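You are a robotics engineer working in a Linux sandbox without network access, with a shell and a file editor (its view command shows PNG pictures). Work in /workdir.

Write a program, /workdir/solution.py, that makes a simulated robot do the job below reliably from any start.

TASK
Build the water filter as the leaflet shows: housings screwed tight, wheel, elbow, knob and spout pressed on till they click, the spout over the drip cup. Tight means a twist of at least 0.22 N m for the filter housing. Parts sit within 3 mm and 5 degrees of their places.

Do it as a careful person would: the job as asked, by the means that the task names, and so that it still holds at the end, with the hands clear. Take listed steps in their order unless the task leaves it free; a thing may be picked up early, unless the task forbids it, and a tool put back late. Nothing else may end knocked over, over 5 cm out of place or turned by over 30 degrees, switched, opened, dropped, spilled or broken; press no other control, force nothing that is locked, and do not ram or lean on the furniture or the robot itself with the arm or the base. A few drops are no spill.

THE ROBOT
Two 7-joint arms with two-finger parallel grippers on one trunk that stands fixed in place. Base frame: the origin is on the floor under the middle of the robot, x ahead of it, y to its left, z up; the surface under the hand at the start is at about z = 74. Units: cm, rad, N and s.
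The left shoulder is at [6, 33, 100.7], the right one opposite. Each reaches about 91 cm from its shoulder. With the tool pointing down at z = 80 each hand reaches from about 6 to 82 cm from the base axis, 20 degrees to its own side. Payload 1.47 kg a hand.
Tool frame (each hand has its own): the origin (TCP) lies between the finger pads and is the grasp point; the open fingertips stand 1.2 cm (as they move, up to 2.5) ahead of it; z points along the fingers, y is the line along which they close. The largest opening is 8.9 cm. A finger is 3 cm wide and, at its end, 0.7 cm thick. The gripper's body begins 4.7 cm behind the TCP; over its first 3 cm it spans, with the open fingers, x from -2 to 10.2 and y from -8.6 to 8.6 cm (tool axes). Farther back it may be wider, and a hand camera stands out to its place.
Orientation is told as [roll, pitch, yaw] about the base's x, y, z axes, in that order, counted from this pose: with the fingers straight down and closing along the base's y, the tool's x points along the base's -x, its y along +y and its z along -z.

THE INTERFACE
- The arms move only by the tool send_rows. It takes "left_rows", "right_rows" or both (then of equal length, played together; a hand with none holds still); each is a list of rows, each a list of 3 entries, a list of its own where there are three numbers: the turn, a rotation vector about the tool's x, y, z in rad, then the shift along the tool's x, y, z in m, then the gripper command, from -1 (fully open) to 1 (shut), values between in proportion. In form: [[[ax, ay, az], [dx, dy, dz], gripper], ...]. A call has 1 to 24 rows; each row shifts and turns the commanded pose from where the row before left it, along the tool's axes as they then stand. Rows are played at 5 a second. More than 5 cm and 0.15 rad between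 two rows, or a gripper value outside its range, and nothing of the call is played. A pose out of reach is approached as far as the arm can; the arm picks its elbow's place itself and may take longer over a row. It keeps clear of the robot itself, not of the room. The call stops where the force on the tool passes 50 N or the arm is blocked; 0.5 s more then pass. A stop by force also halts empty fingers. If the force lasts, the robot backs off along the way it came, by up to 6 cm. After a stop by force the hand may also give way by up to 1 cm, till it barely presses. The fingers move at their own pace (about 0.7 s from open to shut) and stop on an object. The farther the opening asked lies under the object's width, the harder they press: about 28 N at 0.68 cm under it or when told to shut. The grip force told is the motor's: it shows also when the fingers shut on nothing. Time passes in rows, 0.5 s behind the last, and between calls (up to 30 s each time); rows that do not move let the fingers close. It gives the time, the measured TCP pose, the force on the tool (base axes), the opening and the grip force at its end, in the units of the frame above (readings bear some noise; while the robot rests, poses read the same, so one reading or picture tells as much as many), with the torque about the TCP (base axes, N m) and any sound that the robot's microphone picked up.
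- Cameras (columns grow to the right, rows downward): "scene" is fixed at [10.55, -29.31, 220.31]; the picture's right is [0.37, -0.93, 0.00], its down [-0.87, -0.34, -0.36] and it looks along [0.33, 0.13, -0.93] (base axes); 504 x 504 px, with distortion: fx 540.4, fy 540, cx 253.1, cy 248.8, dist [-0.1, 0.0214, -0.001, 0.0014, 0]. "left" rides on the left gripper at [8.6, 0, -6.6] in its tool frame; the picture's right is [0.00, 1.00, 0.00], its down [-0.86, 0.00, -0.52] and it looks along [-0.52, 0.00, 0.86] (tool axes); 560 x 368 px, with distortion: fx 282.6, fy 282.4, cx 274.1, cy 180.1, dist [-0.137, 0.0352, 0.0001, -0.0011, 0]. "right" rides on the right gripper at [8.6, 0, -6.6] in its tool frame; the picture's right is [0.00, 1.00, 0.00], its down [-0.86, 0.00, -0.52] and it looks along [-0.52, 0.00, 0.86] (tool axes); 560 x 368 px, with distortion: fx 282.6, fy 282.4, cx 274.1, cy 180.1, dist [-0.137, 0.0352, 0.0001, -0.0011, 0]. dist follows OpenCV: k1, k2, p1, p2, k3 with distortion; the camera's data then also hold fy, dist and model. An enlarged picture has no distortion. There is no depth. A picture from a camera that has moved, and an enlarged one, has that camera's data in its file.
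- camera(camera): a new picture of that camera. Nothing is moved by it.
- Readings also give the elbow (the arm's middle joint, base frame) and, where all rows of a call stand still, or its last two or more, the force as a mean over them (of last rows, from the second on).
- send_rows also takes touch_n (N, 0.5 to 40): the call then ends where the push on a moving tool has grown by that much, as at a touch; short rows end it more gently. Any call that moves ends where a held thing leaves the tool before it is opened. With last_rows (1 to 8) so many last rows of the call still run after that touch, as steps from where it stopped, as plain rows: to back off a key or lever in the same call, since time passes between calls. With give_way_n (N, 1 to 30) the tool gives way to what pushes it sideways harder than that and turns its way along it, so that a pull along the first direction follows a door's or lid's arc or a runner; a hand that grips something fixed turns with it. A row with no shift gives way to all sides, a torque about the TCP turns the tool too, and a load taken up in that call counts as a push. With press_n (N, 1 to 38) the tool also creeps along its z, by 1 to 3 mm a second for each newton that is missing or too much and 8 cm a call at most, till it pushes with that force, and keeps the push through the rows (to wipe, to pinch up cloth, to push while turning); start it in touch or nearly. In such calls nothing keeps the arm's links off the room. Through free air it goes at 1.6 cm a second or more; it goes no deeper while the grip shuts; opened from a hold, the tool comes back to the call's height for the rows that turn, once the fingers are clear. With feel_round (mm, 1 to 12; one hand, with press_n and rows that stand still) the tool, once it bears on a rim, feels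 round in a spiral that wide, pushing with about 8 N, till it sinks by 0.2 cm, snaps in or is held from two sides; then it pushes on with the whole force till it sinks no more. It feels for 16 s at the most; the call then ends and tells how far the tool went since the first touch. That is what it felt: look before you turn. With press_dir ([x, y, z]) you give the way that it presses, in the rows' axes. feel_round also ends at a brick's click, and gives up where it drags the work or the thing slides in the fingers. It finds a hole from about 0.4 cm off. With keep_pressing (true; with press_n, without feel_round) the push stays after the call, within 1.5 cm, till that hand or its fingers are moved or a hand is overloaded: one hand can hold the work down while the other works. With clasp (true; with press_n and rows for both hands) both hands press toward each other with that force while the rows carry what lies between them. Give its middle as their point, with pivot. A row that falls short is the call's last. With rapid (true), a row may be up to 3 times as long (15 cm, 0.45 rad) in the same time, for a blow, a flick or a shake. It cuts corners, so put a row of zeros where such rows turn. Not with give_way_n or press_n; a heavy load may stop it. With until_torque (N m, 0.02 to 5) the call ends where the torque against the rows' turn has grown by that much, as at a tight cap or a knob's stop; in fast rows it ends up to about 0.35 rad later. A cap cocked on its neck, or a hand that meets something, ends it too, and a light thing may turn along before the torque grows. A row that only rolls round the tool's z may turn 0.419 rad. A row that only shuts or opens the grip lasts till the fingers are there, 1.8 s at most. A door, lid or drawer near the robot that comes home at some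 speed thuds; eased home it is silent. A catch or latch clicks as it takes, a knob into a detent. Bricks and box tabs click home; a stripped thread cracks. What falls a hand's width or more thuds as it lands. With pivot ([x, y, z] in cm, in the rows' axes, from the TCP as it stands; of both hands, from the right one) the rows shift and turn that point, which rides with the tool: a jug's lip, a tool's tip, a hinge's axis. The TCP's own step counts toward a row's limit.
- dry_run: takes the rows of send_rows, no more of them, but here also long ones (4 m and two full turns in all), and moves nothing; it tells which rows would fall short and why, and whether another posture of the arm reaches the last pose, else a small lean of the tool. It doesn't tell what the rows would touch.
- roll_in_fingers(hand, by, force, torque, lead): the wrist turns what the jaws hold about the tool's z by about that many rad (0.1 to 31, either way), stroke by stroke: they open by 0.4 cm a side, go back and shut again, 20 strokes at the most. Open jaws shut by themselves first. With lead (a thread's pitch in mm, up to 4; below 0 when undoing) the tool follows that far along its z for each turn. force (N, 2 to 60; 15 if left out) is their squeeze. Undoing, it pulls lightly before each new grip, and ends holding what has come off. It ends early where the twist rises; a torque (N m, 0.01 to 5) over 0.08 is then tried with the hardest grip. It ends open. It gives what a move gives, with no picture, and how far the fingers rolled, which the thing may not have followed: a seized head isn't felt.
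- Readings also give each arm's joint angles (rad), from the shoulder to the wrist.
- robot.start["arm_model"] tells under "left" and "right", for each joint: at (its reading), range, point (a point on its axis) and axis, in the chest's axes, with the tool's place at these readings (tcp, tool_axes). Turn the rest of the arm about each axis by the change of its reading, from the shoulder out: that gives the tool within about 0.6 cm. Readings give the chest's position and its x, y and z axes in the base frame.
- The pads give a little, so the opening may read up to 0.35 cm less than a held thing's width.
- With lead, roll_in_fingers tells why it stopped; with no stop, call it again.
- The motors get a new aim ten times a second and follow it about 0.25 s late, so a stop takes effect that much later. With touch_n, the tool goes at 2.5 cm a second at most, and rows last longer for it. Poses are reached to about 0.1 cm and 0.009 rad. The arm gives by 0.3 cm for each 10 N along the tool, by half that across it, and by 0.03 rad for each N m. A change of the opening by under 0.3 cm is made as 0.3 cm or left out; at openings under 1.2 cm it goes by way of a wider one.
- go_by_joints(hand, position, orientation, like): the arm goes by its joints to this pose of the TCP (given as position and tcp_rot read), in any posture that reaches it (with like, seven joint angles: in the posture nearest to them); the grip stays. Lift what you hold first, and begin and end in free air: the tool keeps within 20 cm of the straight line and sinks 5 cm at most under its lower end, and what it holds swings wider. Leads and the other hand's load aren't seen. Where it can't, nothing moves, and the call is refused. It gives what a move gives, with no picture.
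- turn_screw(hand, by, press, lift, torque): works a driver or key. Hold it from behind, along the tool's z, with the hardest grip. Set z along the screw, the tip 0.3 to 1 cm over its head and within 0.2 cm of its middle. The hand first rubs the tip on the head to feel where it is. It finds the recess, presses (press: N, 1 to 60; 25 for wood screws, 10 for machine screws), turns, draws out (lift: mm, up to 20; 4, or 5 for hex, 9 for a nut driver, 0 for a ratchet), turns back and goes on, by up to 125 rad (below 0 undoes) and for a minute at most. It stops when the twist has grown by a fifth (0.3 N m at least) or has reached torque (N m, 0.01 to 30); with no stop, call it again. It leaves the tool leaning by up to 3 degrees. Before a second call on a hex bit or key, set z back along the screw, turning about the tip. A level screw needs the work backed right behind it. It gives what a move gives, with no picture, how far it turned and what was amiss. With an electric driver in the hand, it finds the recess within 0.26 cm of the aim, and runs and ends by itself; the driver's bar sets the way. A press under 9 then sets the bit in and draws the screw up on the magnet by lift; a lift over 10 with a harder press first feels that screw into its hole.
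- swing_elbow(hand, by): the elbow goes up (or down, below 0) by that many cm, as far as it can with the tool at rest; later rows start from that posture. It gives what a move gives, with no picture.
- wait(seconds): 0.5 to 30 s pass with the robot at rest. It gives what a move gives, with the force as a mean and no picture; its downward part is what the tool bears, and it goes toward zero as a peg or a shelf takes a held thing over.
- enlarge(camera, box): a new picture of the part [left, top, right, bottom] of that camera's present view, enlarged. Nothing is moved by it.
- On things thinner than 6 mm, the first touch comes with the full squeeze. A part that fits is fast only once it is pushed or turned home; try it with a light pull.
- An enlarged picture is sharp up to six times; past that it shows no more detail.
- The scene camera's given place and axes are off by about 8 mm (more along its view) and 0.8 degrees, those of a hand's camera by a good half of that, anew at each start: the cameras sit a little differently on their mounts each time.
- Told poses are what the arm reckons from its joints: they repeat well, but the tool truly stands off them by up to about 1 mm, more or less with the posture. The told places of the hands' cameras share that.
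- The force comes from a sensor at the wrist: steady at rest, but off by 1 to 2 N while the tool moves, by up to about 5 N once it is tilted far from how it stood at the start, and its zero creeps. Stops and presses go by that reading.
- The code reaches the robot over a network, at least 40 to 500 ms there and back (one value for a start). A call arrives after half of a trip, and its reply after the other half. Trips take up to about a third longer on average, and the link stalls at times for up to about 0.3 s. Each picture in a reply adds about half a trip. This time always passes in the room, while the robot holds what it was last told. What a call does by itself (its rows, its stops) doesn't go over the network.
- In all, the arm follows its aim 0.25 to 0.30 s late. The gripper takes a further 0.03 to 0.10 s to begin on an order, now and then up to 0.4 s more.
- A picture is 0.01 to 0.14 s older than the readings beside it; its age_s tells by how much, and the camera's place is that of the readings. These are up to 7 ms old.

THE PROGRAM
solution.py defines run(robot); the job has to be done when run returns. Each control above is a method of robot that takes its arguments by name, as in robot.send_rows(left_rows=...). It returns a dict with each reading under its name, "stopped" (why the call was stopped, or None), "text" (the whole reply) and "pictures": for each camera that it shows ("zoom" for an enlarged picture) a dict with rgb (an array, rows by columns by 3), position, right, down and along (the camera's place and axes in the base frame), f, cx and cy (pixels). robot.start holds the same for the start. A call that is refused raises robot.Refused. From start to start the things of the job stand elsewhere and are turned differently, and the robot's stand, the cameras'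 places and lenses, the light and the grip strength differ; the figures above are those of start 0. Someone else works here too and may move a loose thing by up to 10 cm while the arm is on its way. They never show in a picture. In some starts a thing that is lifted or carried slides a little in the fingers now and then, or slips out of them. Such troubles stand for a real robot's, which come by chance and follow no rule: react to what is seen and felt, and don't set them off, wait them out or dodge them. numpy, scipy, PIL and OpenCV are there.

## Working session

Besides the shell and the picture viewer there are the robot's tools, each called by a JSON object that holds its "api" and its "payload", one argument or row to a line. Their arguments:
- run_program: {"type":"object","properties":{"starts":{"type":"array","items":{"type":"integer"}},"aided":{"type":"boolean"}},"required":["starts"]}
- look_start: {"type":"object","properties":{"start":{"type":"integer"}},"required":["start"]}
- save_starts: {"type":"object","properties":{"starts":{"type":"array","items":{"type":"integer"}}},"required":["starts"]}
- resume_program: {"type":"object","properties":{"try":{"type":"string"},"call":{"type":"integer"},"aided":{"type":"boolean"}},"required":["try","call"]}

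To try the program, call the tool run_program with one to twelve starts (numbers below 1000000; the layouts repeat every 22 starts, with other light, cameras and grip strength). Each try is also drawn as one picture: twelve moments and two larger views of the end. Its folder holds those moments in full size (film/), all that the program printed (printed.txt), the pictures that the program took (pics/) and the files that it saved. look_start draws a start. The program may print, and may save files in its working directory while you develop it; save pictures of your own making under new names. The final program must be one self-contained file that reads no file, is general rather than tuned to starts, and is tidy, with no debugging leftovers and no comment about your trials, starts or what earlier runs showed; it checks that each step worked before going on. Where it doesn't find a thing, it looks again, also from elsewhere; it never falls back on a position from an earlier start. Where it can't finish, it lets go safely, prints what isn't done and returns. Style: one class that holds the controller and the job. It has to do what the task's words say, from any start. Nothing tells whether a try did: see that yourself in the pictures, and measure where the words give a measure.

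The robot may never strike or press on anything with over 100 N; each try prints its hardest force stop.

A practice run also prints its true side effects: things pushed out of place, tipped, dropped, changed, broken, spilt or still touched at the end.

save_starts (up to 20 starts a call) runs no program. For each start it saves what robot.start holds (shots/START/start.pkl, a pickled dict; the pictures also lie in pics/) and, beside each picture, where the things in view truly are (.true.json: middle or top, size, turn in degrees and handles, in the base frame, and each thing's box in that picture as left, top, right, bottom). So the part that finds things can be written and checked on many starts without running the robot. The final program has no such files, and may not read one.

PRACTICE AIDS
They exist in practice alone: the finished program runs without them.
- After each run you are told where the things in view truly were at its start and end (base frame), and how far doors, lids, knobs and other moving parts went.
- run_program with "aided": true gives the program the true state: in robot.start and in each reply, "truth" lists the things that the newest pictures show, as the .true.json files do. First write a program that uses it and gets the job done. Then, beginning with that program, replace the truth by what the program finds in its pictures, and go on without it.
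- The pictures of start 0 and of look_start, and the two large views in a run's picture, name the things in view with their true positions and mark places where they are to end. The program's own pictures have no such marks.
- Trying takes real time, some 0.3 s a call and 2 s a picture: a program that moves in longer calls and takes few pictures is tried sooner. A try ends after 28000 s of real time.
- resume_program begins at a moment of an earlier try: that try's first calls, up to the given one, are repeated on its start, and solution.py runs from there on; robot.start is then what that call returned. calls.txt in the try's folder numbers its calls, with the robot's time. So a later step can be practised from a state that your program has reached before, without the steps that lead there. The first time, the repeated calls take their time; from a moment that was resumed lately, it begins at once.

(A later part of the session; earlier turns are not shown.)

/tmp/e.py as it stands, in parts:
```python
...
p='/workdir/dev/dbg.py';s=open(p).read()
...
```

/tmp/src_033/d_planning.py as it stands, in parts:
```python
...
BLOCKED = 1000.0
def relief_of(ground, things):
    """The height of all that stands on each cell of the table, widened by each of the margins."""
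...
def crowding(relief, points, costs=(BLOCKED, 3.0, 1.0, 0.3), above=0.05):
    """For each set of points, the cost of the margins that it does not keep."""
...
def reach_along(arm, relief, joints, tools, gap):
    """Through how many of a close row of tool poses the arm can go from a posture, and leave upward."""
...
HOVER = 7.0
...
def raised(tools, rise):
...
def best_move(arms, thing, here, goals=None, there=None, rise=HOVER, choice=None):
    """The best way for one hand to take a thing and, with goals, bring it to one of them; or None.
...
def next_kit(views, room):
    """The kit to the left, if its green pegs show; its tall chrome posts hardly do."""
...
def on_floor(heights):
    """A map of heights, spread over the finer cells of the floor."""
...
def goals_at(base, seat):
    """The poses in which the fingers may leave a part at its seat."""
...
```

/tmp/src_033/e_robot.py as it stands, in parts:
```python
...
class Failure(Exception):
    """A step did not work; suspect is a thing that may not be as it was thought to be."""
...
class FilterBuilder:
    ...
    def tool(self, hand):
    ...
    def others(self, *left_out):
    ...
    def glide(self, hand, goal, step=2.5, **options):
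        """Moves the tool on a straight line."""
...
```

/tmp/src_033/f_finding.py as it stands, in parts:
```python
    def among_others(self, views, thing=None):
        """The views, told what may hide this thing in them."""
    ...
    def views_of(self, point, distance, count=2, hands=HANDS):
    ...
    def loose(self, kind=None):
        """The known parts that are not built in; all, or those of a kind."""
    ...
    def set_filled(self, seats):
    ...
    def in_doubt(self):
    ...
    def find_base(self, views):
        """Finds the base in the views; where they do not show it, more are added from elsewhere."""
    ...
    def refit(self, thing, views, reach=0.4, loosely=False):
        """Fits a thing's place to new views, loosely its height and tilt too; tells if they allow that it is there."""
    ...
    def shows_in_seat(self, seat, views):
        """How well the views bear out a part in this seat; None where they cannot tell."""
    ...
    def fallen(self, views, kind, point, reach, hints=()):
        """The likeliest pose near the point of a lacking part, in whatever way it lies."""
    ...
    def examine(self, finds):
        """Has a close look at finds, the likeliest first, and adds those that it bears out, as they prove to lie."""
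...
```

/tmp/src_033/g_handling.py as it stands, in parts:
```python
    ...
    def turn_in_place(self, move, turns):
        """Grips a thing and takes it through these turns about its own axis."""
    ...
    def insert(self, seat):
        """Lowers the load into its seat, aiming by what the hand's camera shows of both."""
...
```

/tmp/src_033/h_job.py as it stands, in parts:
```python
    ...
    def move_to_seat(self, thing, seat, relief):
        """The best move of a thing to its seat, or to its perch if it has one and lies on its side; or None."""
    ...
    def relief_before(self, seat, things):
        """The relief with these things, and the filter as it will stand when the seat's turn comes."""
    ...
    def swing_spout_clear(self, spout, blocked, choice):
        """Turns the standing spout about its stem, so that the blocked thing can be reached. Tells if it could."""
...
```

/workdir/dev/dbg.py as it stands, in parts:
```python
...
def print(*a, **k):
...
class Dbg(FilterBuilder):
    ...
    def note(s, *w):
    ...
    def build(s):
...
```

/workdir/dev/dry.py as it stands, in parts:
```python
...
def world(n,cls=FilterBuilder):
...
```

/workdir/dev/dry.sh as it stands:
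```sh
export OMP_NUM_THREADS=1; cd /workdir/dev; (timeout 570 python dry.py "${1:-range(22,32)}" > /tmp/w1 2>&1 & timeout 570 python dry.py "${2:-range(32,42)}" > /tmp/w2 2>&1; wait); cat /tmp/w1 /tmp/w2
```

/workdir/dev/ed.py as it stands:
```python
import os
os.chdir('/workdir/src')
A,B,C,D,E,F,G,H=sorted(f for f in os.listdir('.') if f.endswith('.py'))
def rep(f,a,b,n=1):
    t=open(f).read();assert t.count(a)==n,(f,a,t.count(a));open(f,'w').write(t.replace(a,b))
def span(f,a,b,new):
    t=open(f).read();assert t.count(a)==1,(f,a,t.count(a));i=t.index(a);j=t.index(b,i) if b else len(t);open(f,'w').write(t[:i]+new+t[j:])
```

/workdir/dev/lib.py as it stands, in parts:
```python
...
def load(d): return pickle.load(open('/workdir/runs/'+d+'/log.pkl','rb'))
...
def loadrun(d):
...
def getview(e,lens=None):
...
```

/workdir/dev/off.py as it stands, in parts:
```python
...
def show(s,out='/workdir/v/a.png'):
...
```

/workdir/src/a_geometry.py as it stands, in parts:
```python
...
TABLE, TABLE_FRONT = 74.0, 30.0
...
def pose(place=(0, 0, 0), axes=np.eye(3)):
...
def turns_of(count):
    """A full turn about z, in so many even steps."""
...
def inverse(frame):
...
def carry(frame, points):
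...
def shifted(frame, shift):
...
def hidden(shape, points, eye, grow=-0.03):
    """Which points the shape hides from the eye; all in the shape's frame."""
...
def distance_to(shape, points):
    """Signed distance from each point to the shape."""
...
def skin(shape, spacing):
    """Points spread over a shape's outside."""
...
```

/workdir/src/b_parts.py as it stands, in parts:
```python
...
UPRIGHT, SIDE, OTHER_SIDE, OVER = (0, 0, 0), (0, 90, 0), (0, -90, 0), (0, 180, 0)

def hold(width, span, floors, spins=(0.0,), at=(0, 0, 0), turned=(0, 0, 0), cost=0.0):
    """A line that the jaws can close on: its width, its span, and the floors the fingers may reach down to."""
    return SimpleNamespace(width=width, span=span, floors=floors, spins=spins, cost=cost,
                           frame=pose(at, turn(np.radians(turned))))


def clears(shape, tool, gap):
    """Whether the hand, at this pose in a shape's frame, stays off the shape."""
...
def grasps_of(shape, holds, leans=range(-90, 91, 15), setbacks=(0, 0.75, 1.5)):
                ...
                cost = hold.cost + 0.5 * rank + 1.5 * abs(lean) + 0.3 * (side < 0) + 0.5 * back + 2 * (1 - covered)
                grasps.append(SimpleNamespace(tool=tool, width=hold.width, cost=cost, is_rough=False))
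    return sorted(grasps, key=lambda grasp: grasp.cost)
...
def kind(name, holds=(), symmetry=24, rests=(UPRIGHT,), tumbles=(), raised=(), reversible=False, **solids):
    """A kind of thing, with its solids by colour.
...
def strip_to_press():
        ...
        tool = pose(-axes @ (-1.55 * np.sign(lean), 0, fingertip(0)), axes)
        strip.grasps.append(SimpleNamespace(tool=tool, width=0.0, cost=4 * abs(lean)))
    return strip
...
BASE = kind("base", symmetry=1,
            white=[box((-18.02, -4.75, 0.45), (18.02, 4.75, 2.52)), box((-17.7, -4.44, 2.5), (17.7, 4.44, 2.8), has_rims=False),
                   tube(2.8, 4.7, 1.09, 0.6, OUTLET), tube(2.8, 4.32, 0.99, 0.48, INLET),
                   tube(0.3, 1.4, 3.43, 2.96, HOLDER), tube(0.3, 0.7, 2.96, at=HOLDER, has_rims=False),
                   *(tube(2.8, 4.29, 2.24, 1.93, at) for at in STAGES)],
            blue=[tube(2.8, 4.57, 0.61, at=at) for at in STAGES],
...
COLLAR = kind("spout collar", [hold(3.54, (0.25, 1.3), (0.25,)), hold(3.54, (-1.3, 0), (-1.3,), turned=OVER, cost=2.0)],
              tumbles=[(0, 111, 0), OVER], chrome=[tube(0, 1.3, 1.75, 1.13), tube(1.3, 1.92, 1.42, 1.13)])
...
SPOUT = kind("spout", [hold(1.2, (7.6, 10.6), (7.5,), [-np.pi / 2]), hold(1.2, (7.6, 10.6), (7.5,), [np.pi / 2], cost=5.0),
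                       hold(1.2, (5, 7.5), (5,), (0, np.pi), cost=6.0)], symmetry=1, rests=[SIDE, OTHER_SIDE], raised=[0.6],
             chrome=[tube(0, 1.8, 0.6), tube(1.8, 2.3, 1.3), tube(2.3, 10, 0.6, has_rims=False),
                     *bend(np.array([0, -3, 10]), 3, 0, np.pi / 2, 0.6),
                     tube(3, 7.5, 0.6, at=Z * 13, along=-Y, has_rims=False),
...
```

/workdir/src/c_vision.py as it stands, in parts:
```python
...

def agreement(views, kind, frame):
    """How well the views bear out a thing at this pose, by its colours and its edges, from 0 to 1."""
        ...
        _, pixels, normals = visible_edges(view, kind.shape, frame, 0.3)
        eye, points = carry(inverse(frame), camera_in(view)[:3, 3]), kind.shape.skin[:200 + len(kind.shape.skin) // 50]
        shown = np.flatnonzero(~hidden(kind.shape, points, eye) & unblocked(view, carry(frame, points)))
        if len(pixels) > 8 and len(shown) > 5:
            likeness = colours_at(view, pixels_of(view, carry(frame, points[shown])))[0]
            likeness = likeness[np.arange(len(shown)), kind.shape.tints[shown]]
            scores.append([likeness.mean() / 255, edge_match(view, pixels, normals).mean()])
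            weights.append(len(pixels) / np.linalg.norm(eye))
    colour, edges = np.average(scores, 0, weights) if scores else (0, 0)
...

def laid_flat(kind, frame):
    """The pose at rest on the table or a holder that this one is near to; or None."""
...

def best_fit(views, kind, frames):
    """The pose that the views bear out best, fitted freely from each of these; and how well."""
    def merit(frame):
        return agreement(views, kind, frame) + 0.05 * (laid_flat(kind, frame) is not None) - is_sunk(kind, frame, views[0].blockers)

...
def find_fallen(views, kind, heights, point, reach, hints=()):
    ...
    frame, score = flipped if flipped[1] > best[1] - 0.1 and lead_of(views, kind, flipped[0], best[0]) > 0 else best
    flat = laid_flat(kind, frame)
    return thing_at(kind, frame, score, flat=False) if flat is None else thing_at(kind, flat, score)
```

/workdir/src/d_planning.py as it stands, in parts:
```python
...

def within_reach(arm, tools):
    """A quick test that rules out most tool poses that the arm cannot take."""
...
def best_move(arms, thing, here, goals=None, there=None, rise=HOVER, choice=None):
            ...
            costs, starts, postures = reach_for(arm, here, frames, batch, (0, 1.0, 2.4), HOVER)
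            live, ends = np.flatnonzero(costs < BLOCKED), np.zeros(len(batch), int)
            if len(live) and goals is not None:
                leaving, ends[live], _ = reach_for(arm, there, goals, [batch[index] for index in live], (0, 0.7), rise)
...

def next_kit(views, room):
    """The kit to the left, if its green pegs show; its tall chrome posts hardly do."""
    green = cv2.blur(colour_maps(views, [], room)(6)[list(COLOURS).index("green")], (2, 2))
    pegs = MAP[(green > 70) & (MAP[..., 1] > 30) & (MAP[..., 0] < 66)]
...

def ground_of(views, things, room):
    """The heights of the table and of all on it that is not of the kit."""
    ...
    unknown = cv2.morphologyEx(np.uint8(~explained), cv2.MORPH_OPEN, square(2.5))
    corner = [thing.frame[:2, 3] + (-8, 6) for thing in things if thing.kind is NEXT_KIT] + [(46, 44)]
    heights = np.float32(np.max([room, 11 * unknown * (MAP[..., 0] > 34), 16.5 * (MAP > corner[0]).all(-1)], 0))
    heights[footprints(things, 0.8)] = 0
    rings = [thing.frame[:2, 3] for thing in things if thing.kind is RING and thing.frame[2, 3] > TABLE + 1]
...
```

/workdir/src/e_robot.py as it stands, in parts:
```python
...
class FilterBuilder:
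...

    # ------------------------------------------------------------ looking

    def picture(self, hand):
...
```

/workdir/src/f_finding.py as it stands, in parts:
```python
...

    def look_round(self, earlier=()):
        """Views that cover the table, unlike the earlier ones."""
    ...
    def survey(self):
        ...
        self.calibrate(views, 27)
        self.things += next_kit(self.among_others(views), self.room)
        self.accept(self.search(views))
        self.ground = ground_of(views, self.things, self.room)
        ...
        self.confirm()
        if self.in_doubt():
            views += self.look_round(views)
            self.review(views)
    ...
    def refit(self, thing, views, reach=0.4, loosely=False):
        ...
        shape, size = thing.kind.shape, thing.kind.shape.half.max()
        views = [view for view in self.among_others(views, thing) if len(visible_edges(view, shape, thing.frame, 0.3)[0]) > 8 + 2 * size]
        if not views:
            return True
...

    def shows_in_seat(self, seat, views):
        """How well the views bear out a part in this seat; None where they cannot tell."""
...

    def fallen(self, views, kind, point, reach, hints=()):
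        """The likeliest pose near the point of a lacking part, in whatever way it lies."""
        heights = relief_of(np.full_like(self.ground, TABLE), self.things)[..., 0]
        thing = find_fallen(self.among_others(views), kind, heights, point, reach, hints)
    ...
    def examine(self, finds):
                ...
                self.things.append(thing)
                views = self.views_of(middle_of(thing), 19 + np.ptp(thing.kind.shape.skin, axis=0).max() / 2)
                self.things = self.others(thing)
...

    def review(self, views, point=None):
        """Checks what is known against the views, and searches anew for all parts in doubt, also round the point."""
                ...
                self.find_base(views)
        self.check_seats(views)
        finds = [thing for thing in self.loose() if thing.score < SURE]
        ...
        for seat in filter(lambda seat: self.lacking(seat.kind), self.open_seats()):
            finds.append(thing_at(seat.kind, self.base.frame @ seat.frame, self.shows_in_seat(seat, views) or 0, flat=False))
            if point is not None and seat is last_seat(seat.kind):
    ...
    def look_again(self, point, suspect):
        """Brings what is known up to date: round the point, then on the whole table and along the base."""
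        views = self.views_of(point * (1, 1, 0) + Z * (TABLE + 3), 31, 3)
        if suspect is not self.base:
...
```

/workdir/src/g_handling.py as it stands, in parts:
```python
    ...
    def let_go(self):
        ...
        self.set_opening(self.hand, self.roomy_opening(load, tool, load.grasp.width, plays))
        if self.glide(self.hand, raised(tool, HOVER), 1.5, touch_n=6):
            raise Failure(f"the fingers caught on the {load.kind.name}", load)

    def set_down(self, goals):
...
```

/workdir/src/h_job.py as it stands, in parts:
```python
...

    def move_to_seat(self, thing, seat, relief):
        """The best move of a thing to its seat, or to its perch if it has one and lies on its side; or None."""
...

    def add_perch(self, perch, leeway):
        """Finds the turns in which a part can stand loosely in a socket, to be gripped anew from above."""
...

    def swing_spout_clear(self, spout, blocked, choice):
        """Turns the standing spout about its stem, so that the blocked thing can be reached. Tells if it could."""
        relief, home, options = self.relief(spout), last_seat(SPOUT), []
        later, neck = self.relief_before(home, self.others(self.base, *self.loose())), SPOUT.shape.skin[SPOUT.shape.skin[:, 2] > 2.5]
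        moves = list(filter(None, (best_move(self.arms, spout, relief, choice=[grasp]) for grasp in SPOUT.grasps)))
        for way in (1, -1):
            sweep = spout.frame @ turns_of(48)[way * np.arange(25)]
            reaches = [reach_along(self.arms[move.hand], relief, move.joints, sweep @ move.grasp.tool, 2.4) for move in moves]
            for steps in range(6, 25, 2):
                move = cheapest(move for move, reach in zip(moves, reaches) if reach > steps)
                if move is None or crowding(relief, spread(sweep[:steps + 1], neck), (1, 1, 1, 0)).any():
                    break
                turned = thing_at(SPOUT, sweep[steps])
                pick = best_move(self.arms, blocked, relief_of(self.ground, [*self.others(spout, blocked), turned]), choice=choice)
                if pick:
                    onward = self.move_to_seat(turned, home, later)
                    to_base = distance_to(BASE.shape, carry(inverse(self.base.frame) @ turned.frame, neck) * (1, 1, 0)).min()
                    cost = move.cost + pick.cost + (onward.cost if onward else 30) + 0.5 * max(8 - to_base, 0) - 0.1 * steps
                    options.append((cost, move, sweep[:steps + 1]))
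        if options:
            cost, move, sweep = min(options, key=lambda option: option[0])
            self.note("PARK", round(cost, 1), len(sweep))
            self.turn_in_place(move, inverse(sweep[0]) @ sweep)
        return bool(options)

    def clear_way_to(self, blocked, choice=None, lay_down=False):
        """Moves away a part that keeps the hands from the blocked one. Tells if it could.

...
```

```bash
cd /workdir/dev; cat > e5.py <<'E'
from ed import *
rep(D,'''def within_reach(arm, tools):''','''def lifts_off(thing, tool, gap):
    """Whether jaws this wide open can rise from round a thing; only a bent one may be in their way."""
    return thing.kind.symmetry > 1 or all(
        clears(thing.kind.shape, inverse(thing.frame) @ raised(tool, rise), gap) for rise in (1.5, 3.5, 5.5))


def within_reach(arm, tools):''')
rep(D,'''            live, ends = np.flatnonzero(costs < BLOCKED), np.zeros(len(batch), int)
''','''            costs[[cost < BLOCKED and not lifts_off(thing, thing.frame @ grasp.tool, grasp.width + 1)
                   for cost, grasp in zip(costs, batch)]] = BLOCKED
            live, ends = np.flatnonzero(costs < BLOCKED), np.zeros(len(batch), int)
''')
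rep(G,'''        if self.glide(self.hand, raised(tool, HOVER), 1.5, touch_n=6):
            raise Failure(f"the fingers caught on the {load.kind.name}", load)
''','''        backed = [] if lifts_off(load, tool, self.openings[self.hand]) else [tool @ pose(-5 * Z)]
        for stop in (*backed, raised([tool, *backed][-1], HOVER)):
            if self.glide(self.hand, stop, 1.5, touch_n=6):
                raise Failure(f"the fingers caught on the {load.kind.name}", load)
''')
E
python e5.py; cd ..; sh dev/dry.sh
```

```text
22 19s [8, 21] barL3/45>(39,4,t0) cartL2/45 housR2/60 housR4/60 housL6/33 elboR5/15 elboL3/30 gridR2/30>(44,0,t0) spouR7/15
23 29s [11, 21] barR2/15>(46,2,t0) ringL0/0>(38,18,t0) housL3/60 housL7/30 elboR3/0>(46,-1,t90) elboR4/15 elboL2/15 wheeR6/15 spouR6/15
24 25s [12, 21] barL2/30>(45,2,t0) housL3/60 housL5/15>(37,-12,t90) housL3/60 FAIL no hand can get at the elbow
25 21s [12, 21] barR1/15>(45,4,t0) elboR4/15 elboL2/15 gridR2/15>(44,-0,t0) spouR6/15
26 20s [11, 21] barL2/30>(54,3,t0) housL2/60 housL3/60 housL3/60 FAIL no hand can get at the elbow
27 25s [24, 21] housR3/45 housL6/33 ROUGHelboR10/30>(44,7,t90) elboL3/0 elboR3/15 spouR1/15
28 23s [12, 21] barL1/15>(39,-13,t0) housL2/60 housL8/33>(50,2,t90) housR2/60 FAIL no hand can get at the elbow
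29 18s [11, 21] barL2/30>(44,-1,t0) ringL0/0>(52,11,t0) cartL2/45 capR4/45 housL3/60 housL9/30 FAIL no hand can get at the elbow
30 14s [24, 21] housL3/45 elboR4/0 elboL2/15 FAIL no hand can get at the drip cup
31 22s [12, 21] housL7/33>(39,3,t90) housL3/60 elboR4/15 elboL2/15 spouR6/15
32 25s [24, 21] capR5/60 housL3/60 housL6/30 elboR3/0 elboL5/0 spouR7/15
33 18s [24, 21] housL3/45 housL3/45 housL6/30>(43,-5,t90) housL3/60 elboL3/0 elboR2/15 spouR6/15
34 28s [24, 21] FAIL no hand can get at the cartridge cap
35 32s [12, 21] barL2/15>(52,-0,t0) housR2/60 housL3/45 housL7/30 elboR14/15>(46,6,t90) elboL5/60 elboL2/15 spouR6/15
36 34s [12, 21] barL2/15>(44,-0,t0) knobL2/15>(52,0,t0) capR4/45 housR3/60 housL7/33 elboR4/15>(46,1,t90) elboL5/60 elboL2/15 spouR7/15
37 33s [12, 21] elboR11/30>(43,-1,t90) cartL3/45 elboR4/15 elboL2/15 spouR6/15
38 31s [12, 21] barR1/0>(44,-1,t0) housL2/60 housL3/60 housL6/15 elboR3/0>(46,1,t90) elboL5/60 elboL3/15 FAIL no hand can get at the spout collar
39 23s [11, 21] housL9/30 housL6/15>(48,4,t90) housL2/60 elboR4/15 elboL2/15 FAIL no hand can get at the wheel
40 16s [9, 21] cartL3/45 capR9/60 housR2/60 housR3/60 housL9/15 ROUGHelboR5/0>(42,-1,t90) elboR4/15 elboL3/30 spouR7/15
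41 23s [12, 21] barL1/15>(46,-6,t0) capR3/45 housL6/47>(48,7,t90) housL3/60 FAIL no hand can get at the elbow
```

```bash
cd /workdir/dev; cat > e5.py <<'E'
from ed import *
rep(B,'''turned=(0, 0, 0), cost=0.0):
    """A line that the jaws can close on: its width, its span, and the floors the fingers may reach down to."""
    return SimpleNamespace(width=width, span=span, floors=floors, spins=spins, cost=cost,
''','''turned=(0, 0, 0), cost=0.0, is_firm=True):
    """A line that the jaws can close on: its width, its span, and the floors the fingers may reach down to.

    A part can be pressed home only by a firm hold.
    """
    return SimpleNamespace(width=width, span=span, floors=floors, spins=spins, cost=cost, is_firm=is_firm,
''')
rep(B,"cost=cost, is_rough=False))","cost=cost, is_firm=hold.is_firm, is_rough=False))")
rep(B,'''                       hold(1.2, (5, 7.5), (5,), (0, np.pi), cost=6.0)], symmetry=1, rests=[SIDE, OTHER_SIDE], raised=[0.6],
''','''                       *(hold(1.2, (12.4, 13.6), (11.5,), (np.pi / 2, -np.pi / 2), Y * y, cost=2.0, is_firm=False) for y in (-4.5, -6.5)),
                       hold(1.2, (5, 7.5), (5,), (0, np.pi), cost=6.0, is_firm=False)],
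             symmetry=1, rests=[SIDE, OTHER_SIDE], raised=[0.6],
''')
rep(B,"strip.grasps.append(SimpleNamespace(tool=tool, width=0.0, cost=4 * abs(lean)))","strip.grasps.append(SimpleNamespace(tool=tool, width=0.0, cost=4 * abs(lean)))")
span(H,"    def move_to_seat(","    def add_perch",'''    def move_to_seat(self, thing, seat, relief, by_perch=True):
        """The best move of a thing to its seat, or else to its perch; or None.

        A thing that has a perch goes straight to its seat only if it stands and can be held firmly.
        """
        perches = [perch for perch in self.perches if perch.kind is thing.kind]
        ways = [(perch, None) for perch in perches if by_perch]
        if thing.frame[2, 2] > 0.9 or not perches:
            ways.insert(0, (seat, [grasp for grasp in thing.kind.grasps if grasp.is_firm]))
        for place, choice in ways:
            goals = shifted(goals_at(self.base, place), 0.25 * Z)
            move = best_move(self.arms, thing, relief, goals, relief, place.depth + 2.5, choice)
            if move:
                return SimpleNamespace(**{**vars(move), "cost": move.cost + 6 * (place is not seat)}, seat=place)
        return None

''')
rep(H,"    def move_to_seat(self, thing, seat, relief, by_perch=True):","    def move_to_seat(self, thing, seat, relief):")
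rep(H,"        ways = [(perch, None) for perch in perches if by_perch]\n","        ways = [(perch, None) for perch in perches]\n")
E
python e5.py; cd ..; sh dev/dry.sh
```

```text
22 17s [8, 21] barL3/45>(39,4,t0) cartL2/45 housR2/60 housR4/60 housL6/33 elboR11/15 elboL3/30 gridR2/30>(44,0,t0) spouR7/15
23 26s [11, 21] barR2/15>(46,2,t0) ringL0/0>(38,18,t0) housL3/60 housL7/30 elboR3/0>(46,-1,t90) elboR10/15 elboL2/15 wheeR6/15 spouR6/15
24 28s [12, 21] barL2/30>(45,2,t0) housL3/60 housL5/15>(37,-12,t90) housL3/60 spouR2/0TURN60 ROUGHelboR8/30>(41,-1,t90) elboR10/15 elboL2/15 gridR1/15>(44,-0,t0) spouR2/15
25 19s [12, 21] barR1/15>(45,4,t0) elboR10/15 elboL2/15 gridR2/15>(44,-0,t0) spouR6/15
26 31s [11, 21] barL2/30>(54,3,t0) housL2/60 housL3/60 housL3/60 spouR2/0TURN60 elboR9/0>(46,-1,t90) elboR10/15 elboL2/15 wheeR9/30 spouR2/15
27 27s [24, 21] housR3/45 housL6/33 ROUGHelboR10/30>(44,7,t90) elboL9/0 elboR3/15 spouR1/15
28 26s [12, 21] barL1/15>(39,-13,t0) housL2/60 housL8/33>(50,2,t90) housR2/60 spouR2/0TURN60 ROUGHelboR9/0>(46,1,t90) elboL11/60 elboL3/15 cupR12/30 gridR1/15>(44,0,t0) spouR2/15
29 17s [11, 21] barL2/30>(44,-1,t0) ringL0/0>(52,11,t0) cartL2/45 capR4/45 housL3/60 housL9/30 spouR2/0TURN60 elboR11/45 elboL2/15 spouR1/15
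30 10s [24, 21] housL3/45 elboR10/0 elboL2/15 spouR4/60TURN75 cupR11/45 spouR5/15
31 17s [12, 21] housL7/33>(39,3,t90) housL3/60 elboR10/15 elboL2/15 spouR6/15
32 23s [24, 21] capR5/60 housL3/60 housL6/30 elboR9/0 elboL5/0 spouR7/15
33 15s [24, 21] housL3/45 housL3/45 housL6/30>(43,-5,t90) housL3/60 elboL9/0 elboR2/15 spouR6/15
34 32s [24, 21] spouR2/0TURN60 capR5/60 housR2/60 housL6/30 elboR3/15>(46,10,t90) elboL9/0 elboL8/90 spouR2/15
35 32s [12, 21] barL2/15>(52,-0,t0) housR2/60 housL3/45 housL7/30 elboR14/15>(46,6,t90) elboL11/60 elboL2/15 spouR6/15
36 36s [12, 21] barL2/15>(44,-0,t0) knobL2/15>(52,0,t0) capR4/45 housR3/60 housL7/33 elboR4/15>(46,1,t90) elboL11/60 elboL2/15 spouR7/15
37 33s [12, 21] elboR11/30>(43,-1,t90) cartL3/45 elboR10/15 elboL2/15 spouR6/15
38 31s [12, 21] barR1/0>(44,-1,t0) housL2/60 housL3/60 housL6/15 elboR3/0>(46,1,t90) elboL11/60 elboL3/15 FAIL no hand can get at the spout collar
39 22s [11, 21] housL9/30 housL6/15>(48,4,t90) housL2/60 elboR10/15 elboL2/15 spouR2/15TURN60 ROUGHwheeR10/15>(44,1,t0) spouR3/15
40 13s [9, 21] cartL3/45 capR9/60 housR2/60 housR3/60 housL9/15 ROUGHelboR5/0>(42,-1,t90) elboR10/15 elboL3/30 spouR7/15
41 42s [12, 21] barL1/15>(46,-6,t0) capR3/45 housL6/47>(48,7,t90) housL3/60 spouR2/0TURN60 elboR6/15>(46,1,t90) elboL11/60 elboL3/15 spouR2/0TURN-75 spouR2/0TURN75 gridR1/15>(44,0,t0) spouR5/15
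```

```bash
cd /workdir/dev; cat why.py | head -40; cat > t24.py <<'E'
from dry import *
s=world(38,Dry)
try:s.build()
except Failure as e:print(e)
sp=s.loose(SPOUT)[0];c=s.loose(COLLAR)[0];print(sp.frame,c.frame[:3,3])
relief=s.relief(sp)
moves=list(filter(None,(best_move(s.arms,sp,relief,choice=[g]) for g in SPOUT.grasps)))
neck=SPOUT.shape.skin[SPOUT.shape.skin[:,2]>2.5]
for way in (1,-1):
    sweep=sp.frame@turns_of(48)[way*np.arange(25)]
    print(way,[(m.hand[0],round(m.cost),reach_along(s.arms[m.hand],relief,m.joints,sweep@m.grasp.tool,2.4)) for m in moves])
    print([int(crowding(relief,spread(sweep[k:k+1],neck),(1,1,1,0))[0]) for k in range(25)])
    print([bool(best_move(s.arms,c,relief_of(s.ground,[*s.others(sp,c),thing_at(SPOUT,sweep[k])]))) for k in range(0,25,2)])
show(s)
E
python t24.py
```

```text
from dry import *
def why(s,thing,relief=None):
    relief=s.relief(thing) if relief is None else relief
    frames=thing.frame@turns_of(thing.kind.symmetry);print(thing.kind.name,thing.frame[:3,3])
    for hand,arm in s.arms.items():
        tools=np.concatenate([frames@g.tool for g in thing.kind.grasps]);w=np.repeat([g.width for g in thing.kind.grasps],len(frames))
        a=within_reach(arm,tools);n=[a.sum()]
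        for i in np.flatnonzero(a): a[i]=crowding(relief,carry(tools[i],hand_points(min(w[i]+1,WIDEST))[:-len(BODY_POINTS)]),(1,0,0,0))==0
        n.append(a.sum());a&=crowding(relief,spread(tools,BODY_POINTS),(0,1,0,0),.5)==0;n.append(a.sum())
        if a.any():
            t=tools[a];flat=relief*0+74
            c0=postures_for(arm,flat,t)[1]<BLOCKED;c1=postures_for(arm,flat,raised(t,HOVER),[t])[1]<BLOCKED;c2=postures_for(arm,relief,raised(t,HOVER),[t])[1]<BLOCKED
            n+=[c0.sum(),c1.sum(),c2.sum()]
        print(' ',hand,'reach/fingers/body/ik/ik+hover/arm',*n)
if __name__=='__main__':
  for n,k in eval(sys.argv[1]):
    s=world(n,Dry)
    try:s.build()
    except Failure:pass
    t=s.loose(k)[0];print(n,'wall',MAP[50,np.flatnonzero(s.room[50]==0)[0]]);why(s,t);why(s,t,s.relief(t,*s.loose()))
no hand can get at the spout collar
[[ -1.      0.      0.     71.147]
 [ -0.     -1.      0.    -41.554]
 [  0.      0.      1.     74.6  ]
 [  0.      0.      0.      1.   ]] [ 88.374 -28.308  74.   ]
1 [('r', 2, 7), ('r', 3, 7), ('r', 2, 8), ('r', 2, 8), ('r', 3, 9), ('r', 3, 8), ('r', 2, 8), ('r', 2, 9), ('r', 2, 9), ('r', 2, 10), ('r', 3, 9), ('r', 3, 10), ('r', 3, 9), ('r', 3, 11), ('r', 3, 10), ('r', 3, 11), ('r', 3, 9), ('r', 3, 11), ('r', 3, 10), ('r', 3, 11), ('r', 3, 10), ('r', 3, 11), ('r', 4, 11), ('r', 4, 11), ('r', 4, 10), ('r', 4, 11), ('r', 4, 11), ('r', 4, 11), ('r', 4, 11), ('r', 4, 11), ('r', 4, 11), ('r', 4, 11), ('r', 4, 11), ('r', 4, 11), ('r', 5, 11), ('r', 5, 11), ('r', 5, 11), ('r', 5, 11), ('r', 5, 10), ('r', 5, 10), ('r', 5, 11), ('r', 5, 11), ('r', 5, 11), ('r', 5, 11), ('r', 5, 10), ('r', 5, 10), ('r', 6, 11), ('r', 6, 11), ('r', 6, 10), ('r', 6, 10), ('r', 6, 11), ('r', 6, 11), ('r', 5, 11), ('r', 5, 11), ('r', 6, 11), ('r', 6, 11), ('r', 6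, 11), ('r', 6, 11), ('r', 6, 11), ('r', 6, 11), ('r', 6, 6), ('r', 6, 6)]
[0, 0, 0, 0, 0, 0, 0, 0, 0, 0, 0, 0, 0, 0, 0, 0, 0, 1, 3, 3, 3, 3, 3, 3, 3]
[False, False, False, False, False, False, False, False, False, True, True, True, True]
-1 [('r', 2, 9), ('r', 3, 9), ('r', 2, 6), ('r', 2, 6), ('r', 3, 11), ('r', 3, 8), ('r', 2, 7), ('r', 2, 5), ('r', 2, 3), ('r', 2, 3), ('r', 3, 3), ('r', 3, 3), ('r', 3, 3), ('r', 3, 3), ('r', 3, 2), ('r', 3, 2), ('r', 3, 3), ('r', 3, 3), ('r', 3, 2), ('r', 3, 2), ('r', 3, 2), ('r', 3, 2), ('r', 4, 2), ('r', 4, 2), ('r', 4, 2), ('r', 4, 2), ('r', 4, 2), ('r', 4, 2), ('r', 4, 2), ('r', 4, 2), ('r', 4, 2), ('r', 4, 1), ('r', 4, 2), ('r', 4, 2), ('r', 5, 2), ('r', 5, 1), ('r', 5, 2), ('r', 5, 1), ('r', 5, 1), ('r', 5, 1), ('r', 5, 2), ('r', 5, 1), ('r', 5, 1), ('r', 5, 1), ('r', 5, 1), ('r', 5, 1), ('r', 6, 1), ('r', 6, 1), ('r', 6, 1), ('r', 6, 1), ('r', 6, 2), ('r', 6, 1), ('r', 5, 2), ('r', 5, 2), ('r', 6, 1), ('r', 6, 1), ('r', 6, 2), ('r', 6, 1), ('r', 6, 2), ('r', 6, 2), ('r', 6, 7), ('r', 6, 6)]
[0, 0, 0, 0, 0, 0, 0, 0, 0, 0, 0, 0, 0, 0, 0, 0, 0, 1, 3, 3, 3, 3, 3, 3, 3]
[False, False, False, False, False, False, False, False, True, True, True, True, True]
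```

View /workdir/v/a.png

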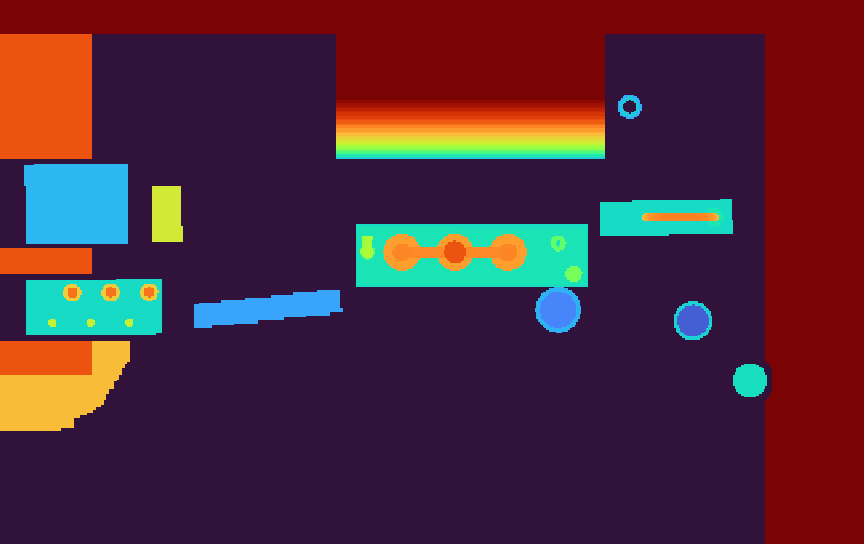

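```bash
cd /workdir/dev; cat > e5.py <<'E'
from ed import *
span(H,"    def swing_spout_clear(","    def clear_way_to",'''    def swing_spout_clear(self, spout, blocked, choice):
        """Turns the standing spout about its stem toward where the blocked thing can be reached. Tells if it could."""
        relief, home, options = self.relief(spout), last_seat(SPOUT), []
        later, neck = self.relief_before(home, self.others(self.base, *self.loose())), SPOUT.shape.skin[SPOUT.shape.skin[:, 2] > 2.5]
        upright = [grasp for grasp in SPOUT.grasps if grasp.tool[2, 2] < -0.6 and abs(grasp.tool[0, 1]) > 0.9]
        moves = list(filter(None, (best_move(self.arms, spout, relief, choice=[grasp]) for grasp in upright)))
        for way in (1, -1):
            sweep = spout.frame @ turns_of(48)[way * np.arange(25)]
            reaches = [(move, reach_along(self.arms[move.hand], relief, move.joints, sweep @ move.grasp.tool, 2.4)) for move in moves]
            for steps in range(2, 25):
                if crowding(relief, spread(sweep[:steps + 1], neck), (1, 1, 0, 0)).any():
                    break
                turned = thing_at(SPOUT, sweep[steps])
                pick = best_move(self.arms, blocked, relief_of(self.ground, [*self.others(spout, blocked), turned]), choice=choice)
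                if pick:
                    onward = self.move_to_seat(turned, home, later)
                    to_base = distance_to(BASE.shape, carry(inverse(self.base.frame) @ turned.frame, neck) * (1, 1, 0)).min()
                    cost = pick.cost + (onward.cost if onward else 30) + 0.5 * max(8 - to_base, 0) - 0.3 * min(steps, 9)
                    options += [(cost + move.cost + (reach <= steps) * (10 + steps - reach), move, sweep[:min(reach, steps + 1)])
                                for move, reach in reaches if reach > 2]
        if options:
            cost, move, sweep = min(options, key=lambda option: option[0])
            self.note("PARK", round(cost, 1), len(sweep))
            self.turn_in_place(move, inverse(sweep[0]) @ sweep)
        return bool(options)

''')
E
python e5.py; cd ..; sh dev/dry.sh "[38,24,26,28]" "[30,34,39,41,29]"
```

```text
38 45s [12, 21] barR1/0>(44,-1,t0) housL2/60 housL3/60 housL6/15 elboR3/0>(46,1,t90) elboL11/60 elboL3/15 spouR3/0TURN-75 spouR12/30TURN-53 collR14/45 gridR3/30>(44,-0,t0) spouR2/15
24 45s [12, 21] barL2/30>(45,2,t0) housL3/60 housL5/15>(37,-12,t90) housL3/60 spouR2/0TURN60 ROUGHelboR8/30>(41,-1,t90) elboR10/15 elboL2/15 gridR1/15>(44,-0,t0) spouR2/15
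26 37s [11, 21] barL2/30>(54,3,t0) housL2/60 housL3/60 housL3/60 spouR2/0TURN60 elboR9/0>(46,-1,t90) elboR10/15 elboL2/15 wheeR9/30 spouR2/15
28 38s [12, 21] barL1/15>(39,-13,t0) housL2/60 housL8/33>(50,2,t90) housR2/60 spouR2/0TURN60 ROUGHelboR9/0>(46,1,t90) elboL11/60 elboL3/15 cupR12/30 gridR1/15>(44,0,t0) spouR2/15
30 19s [24, 21] housL3/45 elboR10/0 elboL2/15 spouR2/15TURN68 cupR14/45 spouR3/15
34 45s [24, 21] spouR2/0TURN60 capR5/60 housR2/60 housL6/30 elboR3/15>(46,10,t90) elboL9/0 elboL8/90 spouR2/15
39 41s [11, 21] housL9/30 housL6/15>(48,4,t90) housL2/60 elboR10/15 elboL2/15 spouR2/15TURN68 spouR3/15TURN15 ROUGHwheeR10/15>(44,1,t0) spouR12/45 spouR0/0
41 60s [12, 21] barL1/15>(46,-6,t0) capR3/45 housL6/47>(48,7,t90) housL3/60 spouR2/15TURN68 elboR6/15>(46,1,t90) elboL11/60 elboL3/15 spouR2/15TURN-68 spouR2/15TURN68 gridR1/15>(44,0,t0) spouR3/15
29 27s [11, 21] barL2/30>(44,-1,t0) ringL0/0>(52,11,t0) cartL2/45 capR4/45 housL3/60 housL9/30 spouR2/15TURN68 elboR11/45 elboL2/15 spouR1/15
```

```bash
cd /workdir/dev; cat > t24.py <<'E'
from dry import *
for n in range(22,42):
    s=world(n);k=[t for t in s.things if t.kind is NEXT_KIT]
    c=k[0].frame[:2,3]+(-8,6) if k else np.array((46,44))
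    P=[(np.min(carry(t.frame,t.kind.shape.skin)[:,:2]-c,1).max(),t.kind.name,middle_of(t)[:2].round()) for t in s.loose()+[s.base]]
    print(n,len(k),c.round(),max(P,key=lambda p:p[0]))
E
python t24.py
```

```text
22 1 [46. 46.] (np.float64(-14.921393963843698), 'sealing ring', array([48., 28.]))
23 1 [46. 51.] (np.float64(-10.835811797190225), 'filter housing', array([46., 35.]))
24 1 [47. 56.] (np.float64(-14.054170766406017), 'filter housing', array([86., 37.]))
25 1 [47. 56.] (np.float64(-17.729659714309122), 'sealing ring', array([54., 35.]))
26 1 [46. 56.] (np.float64(-15.628611250313782), 'filter housing', array([79., 36.]))
27 1 [46. 56.] (np.float64(-17.012437318083627), 'filter housing', array([67., 34.]))
28 1 [47. 56.] (np.float64(-16.936527600126098), 'sealing ring', array([55., 36.]))
29 1 [47. 56.] (np.float64(-13.710291363101398), 'sealing ring', array([51., 40.]))
30 1 [46. 56.] (np.float64(-15.617454143181114), 'sealing ring', array([51., 38.]))
31 1 [47. 56.] (np.float64(-14.846035003958328), 'filter housing', array([74., 37.]))
32 1 [47. 56.] (np.float64(-14.326479332427162), 'filter housing', array([87., 36.]))
33 1 [46. 51.] (np.float64(-12.80221487735242), 'mineral cartridge', array([62., 36.]))
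34 1 [46. 56.] (np.float64(-15.668985484105782), 'mineral cartridge', array([37., 39.]))
35 1 [47. 56.] (np.float64(-9.653769213055867), 'filter housing', array([86., 41.]))
36 1 [47. 56.] (np.float64(-18.881156990091), 'sealing ring', array([60., 34.]))
37 1 [46. 56.] (np.float64(-14.19492035945737), 'sealing ring', array([54., 39.]))
38 1 [47. 56.] (np.float64(-17.22998464775369), 'sealing ring', array([56., 36.]))
39 1 [46. 51.] (np.float64(-13.755047367918486), 'filter housing', array([86., 32.]))
40 1 [47. 46.] (np.float64(-15.876235183994574), 'sealing ring', array([50., 27.]))
41 1 [47. 56.] (np.float64(-13.284780474684986), 'sediment cartridge', array([50., 41.]))
```

```bash
cd /workdir/dev; cat > e5.py <<'E'
from ed import *
# faces shown
rep(C,'''def agreement(views, kind, frame):''','''def faces_shown(view, kind, frame):
    """The indices of some of the points on a thing's skin that the view should show."""
    eye, points = carry(inverse(frame), camera_in(view)[:3, 3]), kind.shape.skin[:200 + len(kind.shape.skin) // 50]
    return np.flatnonzero(~hidden(kind.shape, points, eye) & unblocked(view, carry(frame, points)))


def agreement(views, kind, frame):''')
rep(C,'''        eye, points = carry(inverse(frame), camera_in(view)[:3, 3]), kind.shape.skin[:200 + len(kind.shape.skin) // 50]
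        shown = np.flatnonzero(~hidden(kind.shape, points, eye) & unblocked(view, carry(frame, points)))
        if len(pixels) > 8 and len(shown) > 5:
            likeness = colours_at(view, pixels_of(view, carry(frame, points[shown])))[0]
''','''        shown = faces_shown(view, kind, frame)
        if len(pixels) > 8 and len(shown) > 5:
            likeness = colours_at(view, pixels_of(view, carry(frame, kind.shape.skin[shown])))[0]
''')
rep(C,"weights.append(len(pixels) / np.linalg.norm(eye))","weights.append(len(pixels) / np.linalg.norm((view.told - frame)[:3, 3]))")
rep(F,'''        views = [view for view in self.among_others(views, thing) if len(visible_edges(view, shape, thing.frame, 0.3)[0]) > 8 + 2 * size]
''','''        views = [view for view in self.among_others(views, thing) if len(faces_shown(view, thing.kind, thing.frame)) > 8 + size
                 and len(visible_edges(view, shape, thing.frame, 0.3)[0]) > 8 + 2 * size]
''')
# flat poses
span(C,"def laid_flat(","def best_fit",'''def laid_flat(kind, frame, leeway):
    """The pose at rest on the table or a holder that this one is near to, within a leeway of height; or None."""
    levels = [(nudged(twin, np.r_[0, 0, 0, np.cross(twin[:3, :3] @ rest[2, :3], Z)], carry(frame, kind.middle)), rest)
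              for rest, twin in product(kind.rests + kind.tumbles + kind.raised, frame @ kind.twins)
              if twin[2, :3] @ rest[2, :3] > 0.985]
    rise, level = min(((TABLE + rest[2, 3] - level[2, 3], level) for level, rest in levels),
                      key=lambda pair: abs(pair[0]), default=(np.inf, None))
    return shifted(level, Z * rise) if abs(rise) < leeway else None


''')
rep(C,"0.05 * (laid_flat(kind, frame) is not None) - is_sunk","0.05 * (laid_flat(kind, frame, 0.4) is not None) - is_sunk")
rep(C,'''    flat = laid_flat(kind, frame)
    return thing_at(kind, frame, score, flat=False) if flat is None else thing_at(kind, flat, score)
''','''    flat = laid_flat(kind, frame, 1.0)
    if flat is not None:
        flat, flat_score = settled(views, kind, [flat], 0.75)
        if flat_score > 0.85 * score:
            return thing_at(kind, flat, max(score, flat_score))
    return thing_at(kind, frame, score, flat=False)
''')
# neighbour's corner is part of the room
rep(D,'''def next_kit(views, room):
    """The kit to the left, if its green pegs show; its tall chrome posts hardly do."""
''','''def next_kit(views, room):
    """The kit to the left as a list of one thing, if its green pegs show; its tall chrome posts hardly do."""
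''')
rep(D,'''def ground_of(views, things, room):''','''def far_corner(kits):
    """Heights over the table that cover all that stands beyond the kit to the left."""
    corner = kits[0].frame[:2, 3] + (-8, 6) if kits else (46, 44)
    return np.float32(16.5) * (MAP > corner).all(-1)


def ground_of(views, things, room):''')
rep(D,'''    corner = [thing.frame[:2, 3] + (-8, 6) for thing in things if thing.kind is NEXT_KIT] + [(46, 44)]
    heights = np.float32(np.max([room, 11 * unknown * (MAP[..., 0] > 34), 16.5 * (MAP > corner[0]).all(-1)], 0))
''','''    heights = np.maximum(room, 11 * unknown * (MAP[..., 0] > 34))
''')
rep(F,'''        self.things += next_kit(self.among_others(views), self.room)
''','''        kits = next_kit(self.among_others(views), self.room)
        self.things, self.room = self.things + kits, np.maximum(self.room, far_corner(kits))
''')
rep(F,"heights = relief_of(np.full_like(self.ground, TABLE), self.things)[..., 0]","heights = relief_of(TABLE + on_floor(200 * np.sign(self.room)), self.things)[..., 0]")
span(F,"    def shows_in_seat(","    def fallen(",'''    def shows_in_seat(self, seat, views, default):
        """How well the views bear out a part in this seat; the default where they cannot tell."""
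        frame = self.base.frame @ seat.frame
        for view in views:
            view.blockers = [(BASE.shape, self.base.frame), *((thing.kind.shape, thing.frame) for thing in self.loose()),
                             *((other.kind.shape, self.base.frame @ other.frame) for other in self.filled if other is not seat)]
        showing = [view for view in views if unblocked(view, carry(frame, seat.kind.shape.skin[:60])).mean() > 0.4]
        if not showing:
            return default
        return agreement(showing, seat.kind, fit_edges(showing, seat.kind.shape, frame, freedoms_of(0.1 * np.eye(3)), 0.2)[0])

    def check_seats(self, views):
        """Counts a seat as open again where its part has gone."""
        kept = []
        for seat in self.filled[::-1]:
            is_covered = any(np.linalg.norm((other.frame - seat.frame)[:2, 3]) < 1 for other in kept)
            self.note("SEATS", seat.kind.name, None if is_covered else self.shows_in_seat(seat, views, None))
            if (is_covered or self.shows_in_seat(seat, views, 1) > LIKELY
                    or self.shows_in_seat(seat, self.close_views(thing_at(seat.kind, self.base.frame @ seat.frame)), 1) > 0.22):
                kept.insert(0, seat)
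        self.set_filled(kept)

''')
rep(F,"views = self.views_of(middle_of(thing), 19 + np.ptp(thing.kind.shape.skin, axis=0).max() / 2)","views = self.close_views(thing)")
rep(E,'''    def look_round(self, earlier=()):''' if 0 else '''    # ------------------------------------------------------------ looking
''','''    # ------------------------------------------------------------ looking
''') if 0 else None
rep(F,'''    def look_round(self, earlier=()):''','''    def close_views(self, thing):
        return self.views_of(middle_of(thing), 19 + np.ptp(thing.kind.shape.skin, axis=0).max() / 2)

    def look_round(self, earlier=()):''')
span(F,"    def review(","        self.check_seats(views)",'''    def verify(self, thing, views):
        """Tells if a thing lies as it was known to; where the views do not bear that out, close ones are added."""
        points = carry(thing.frame, thing.kind.shape.skin[:30])
        showing = [view for view in self.among_others(views, thing) if unblocked(view, points).mean() > 0.6]
        if thing.score and self.refit(thing, showing and best_views(showing, thing.frame, thing.kind), loosely=not thing.flat):
            return True
        views += self.close_views(thing)
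        return self.refit(thing, views[-2:], loosely=not thing.flat)

    def review(self, views, point=None):
        """Checks what is known against the views, and searches anew for all parts in doubt, also round the point."""
        if not self.verify(self.base, views):
            self.find_base(views + self.look_round(views))
            self.refit(self.base, self.close_views(self.base), 0.8)
        for thing in self.loose():
            self.verify(thing, views)
''')
rep(F,"self.shows_in_seat(seat, views) or 0, flat=False","self.shows_in_seat(seat, views, 0), flat=False")
span(F,"        views = self.views_of(point * (1, 1, 0)","        if self.in_doubt():\n            self.review(self.look_round",'''        if among(suspect, self.loose()):
            self.things, suspect.score = self.others(suspect), SURE
            self.examine([suspect])
        self.review(self.views_of(point * (1, 1, 0) + Z * (TABLE + 3), 31, 3), point)
''')
E
python e5.py; grep -n "views += \|views\[-2" ../src/*.py; cat > t24.py <<'E'
from off import *
for run,i in (('033_start27',61),('033_start38',94)):
    e=loadrun(run)['pics'][i];v=getview(e);th=e['things'];f=th[0][1]
    v.blockers=[]
    print(len(faces_shown(v,BASE,f)),len(visible_edges(v,BASE.shape,f,.3)[0]),agreement([v],BASE,f))
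E
python t24.py
```

```text
../src/f_finding.py:90:            views += self.look_round(views)
../src/f_finding.py:97:            views += self.views_of(middle, distance, 2, [hand])
../src/f_finding.py:117:            views += self.look_round(views)
../src/f_finding.py:211:        views += self.close_views(thing)
../src/f_finding.py:212:        return self.refit(thing, views[-2:], loosely=not thing.flat)
4 11 0.0
80 256 -0.006962782569771454
```

```bash
cd /workdir/dev; grep -B6 -A8 'pic 94 ' ../runs/033_start38/out.txt | cut -c1-200; python pv.py 033_start38 "[93,94]" 2
```

```text
    refit base [-0.07 -0.1   0.  ] 0.81
    load [0.06 0.01 0.01] [ 0. -0. -0.] 0.7
    load [-0.03 -0.01  0.12] [ 0.01 -0.01 -0.  ] 0.69
    load [-0.28  0.01  0.46] [ 0.    0.01 -0.01] 0.69
    off [-0.14 -0.04 -4.08]
417 send l {'touch_n': 8} p [66.24 14.   82.48] F [-0.8 -0.2  0.2] M [ 0.06 -0.13  0.01] g 3.29 26.4 
418 pic 94 left
    refit base [0.01 0.   0.  ] 0.0
    FAILURE the base is not where it should be
419 send l {'touch_n': 15} p [66.26 14.04 86.53] F [-0.7 -0.2  0. ] M [ 0.06 -0.12  0.01] g 3.29 26.6 
420 send l {'touch_n': 5} p [66.22 14.04 80.92] F [-1.   0.2  0.9] M [ 0.08 -0.11  0.  ] g 3.29 26.5 stopped in row 14 (left hand): TOUCH
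421 send l  p [66.22 14.04 80.91] F [-0.8 -0.2  0. ] M [ 0.05 -0.13  0.01] g 5.76 0.1 
422 send l {'touch_n': 6} p [66.24 14.01 87.94] F [-0.7 -0.1 -0.1] M [ 0.03 -0.12  0.01] g 5.76 0.0 
    route left 22
423 go_b l  p [66.21 18.95 98.3 ] F [-0.8 -0.4  0. ] M [ 0.06 -0.13  0.02] g 5.76 0.0 
```

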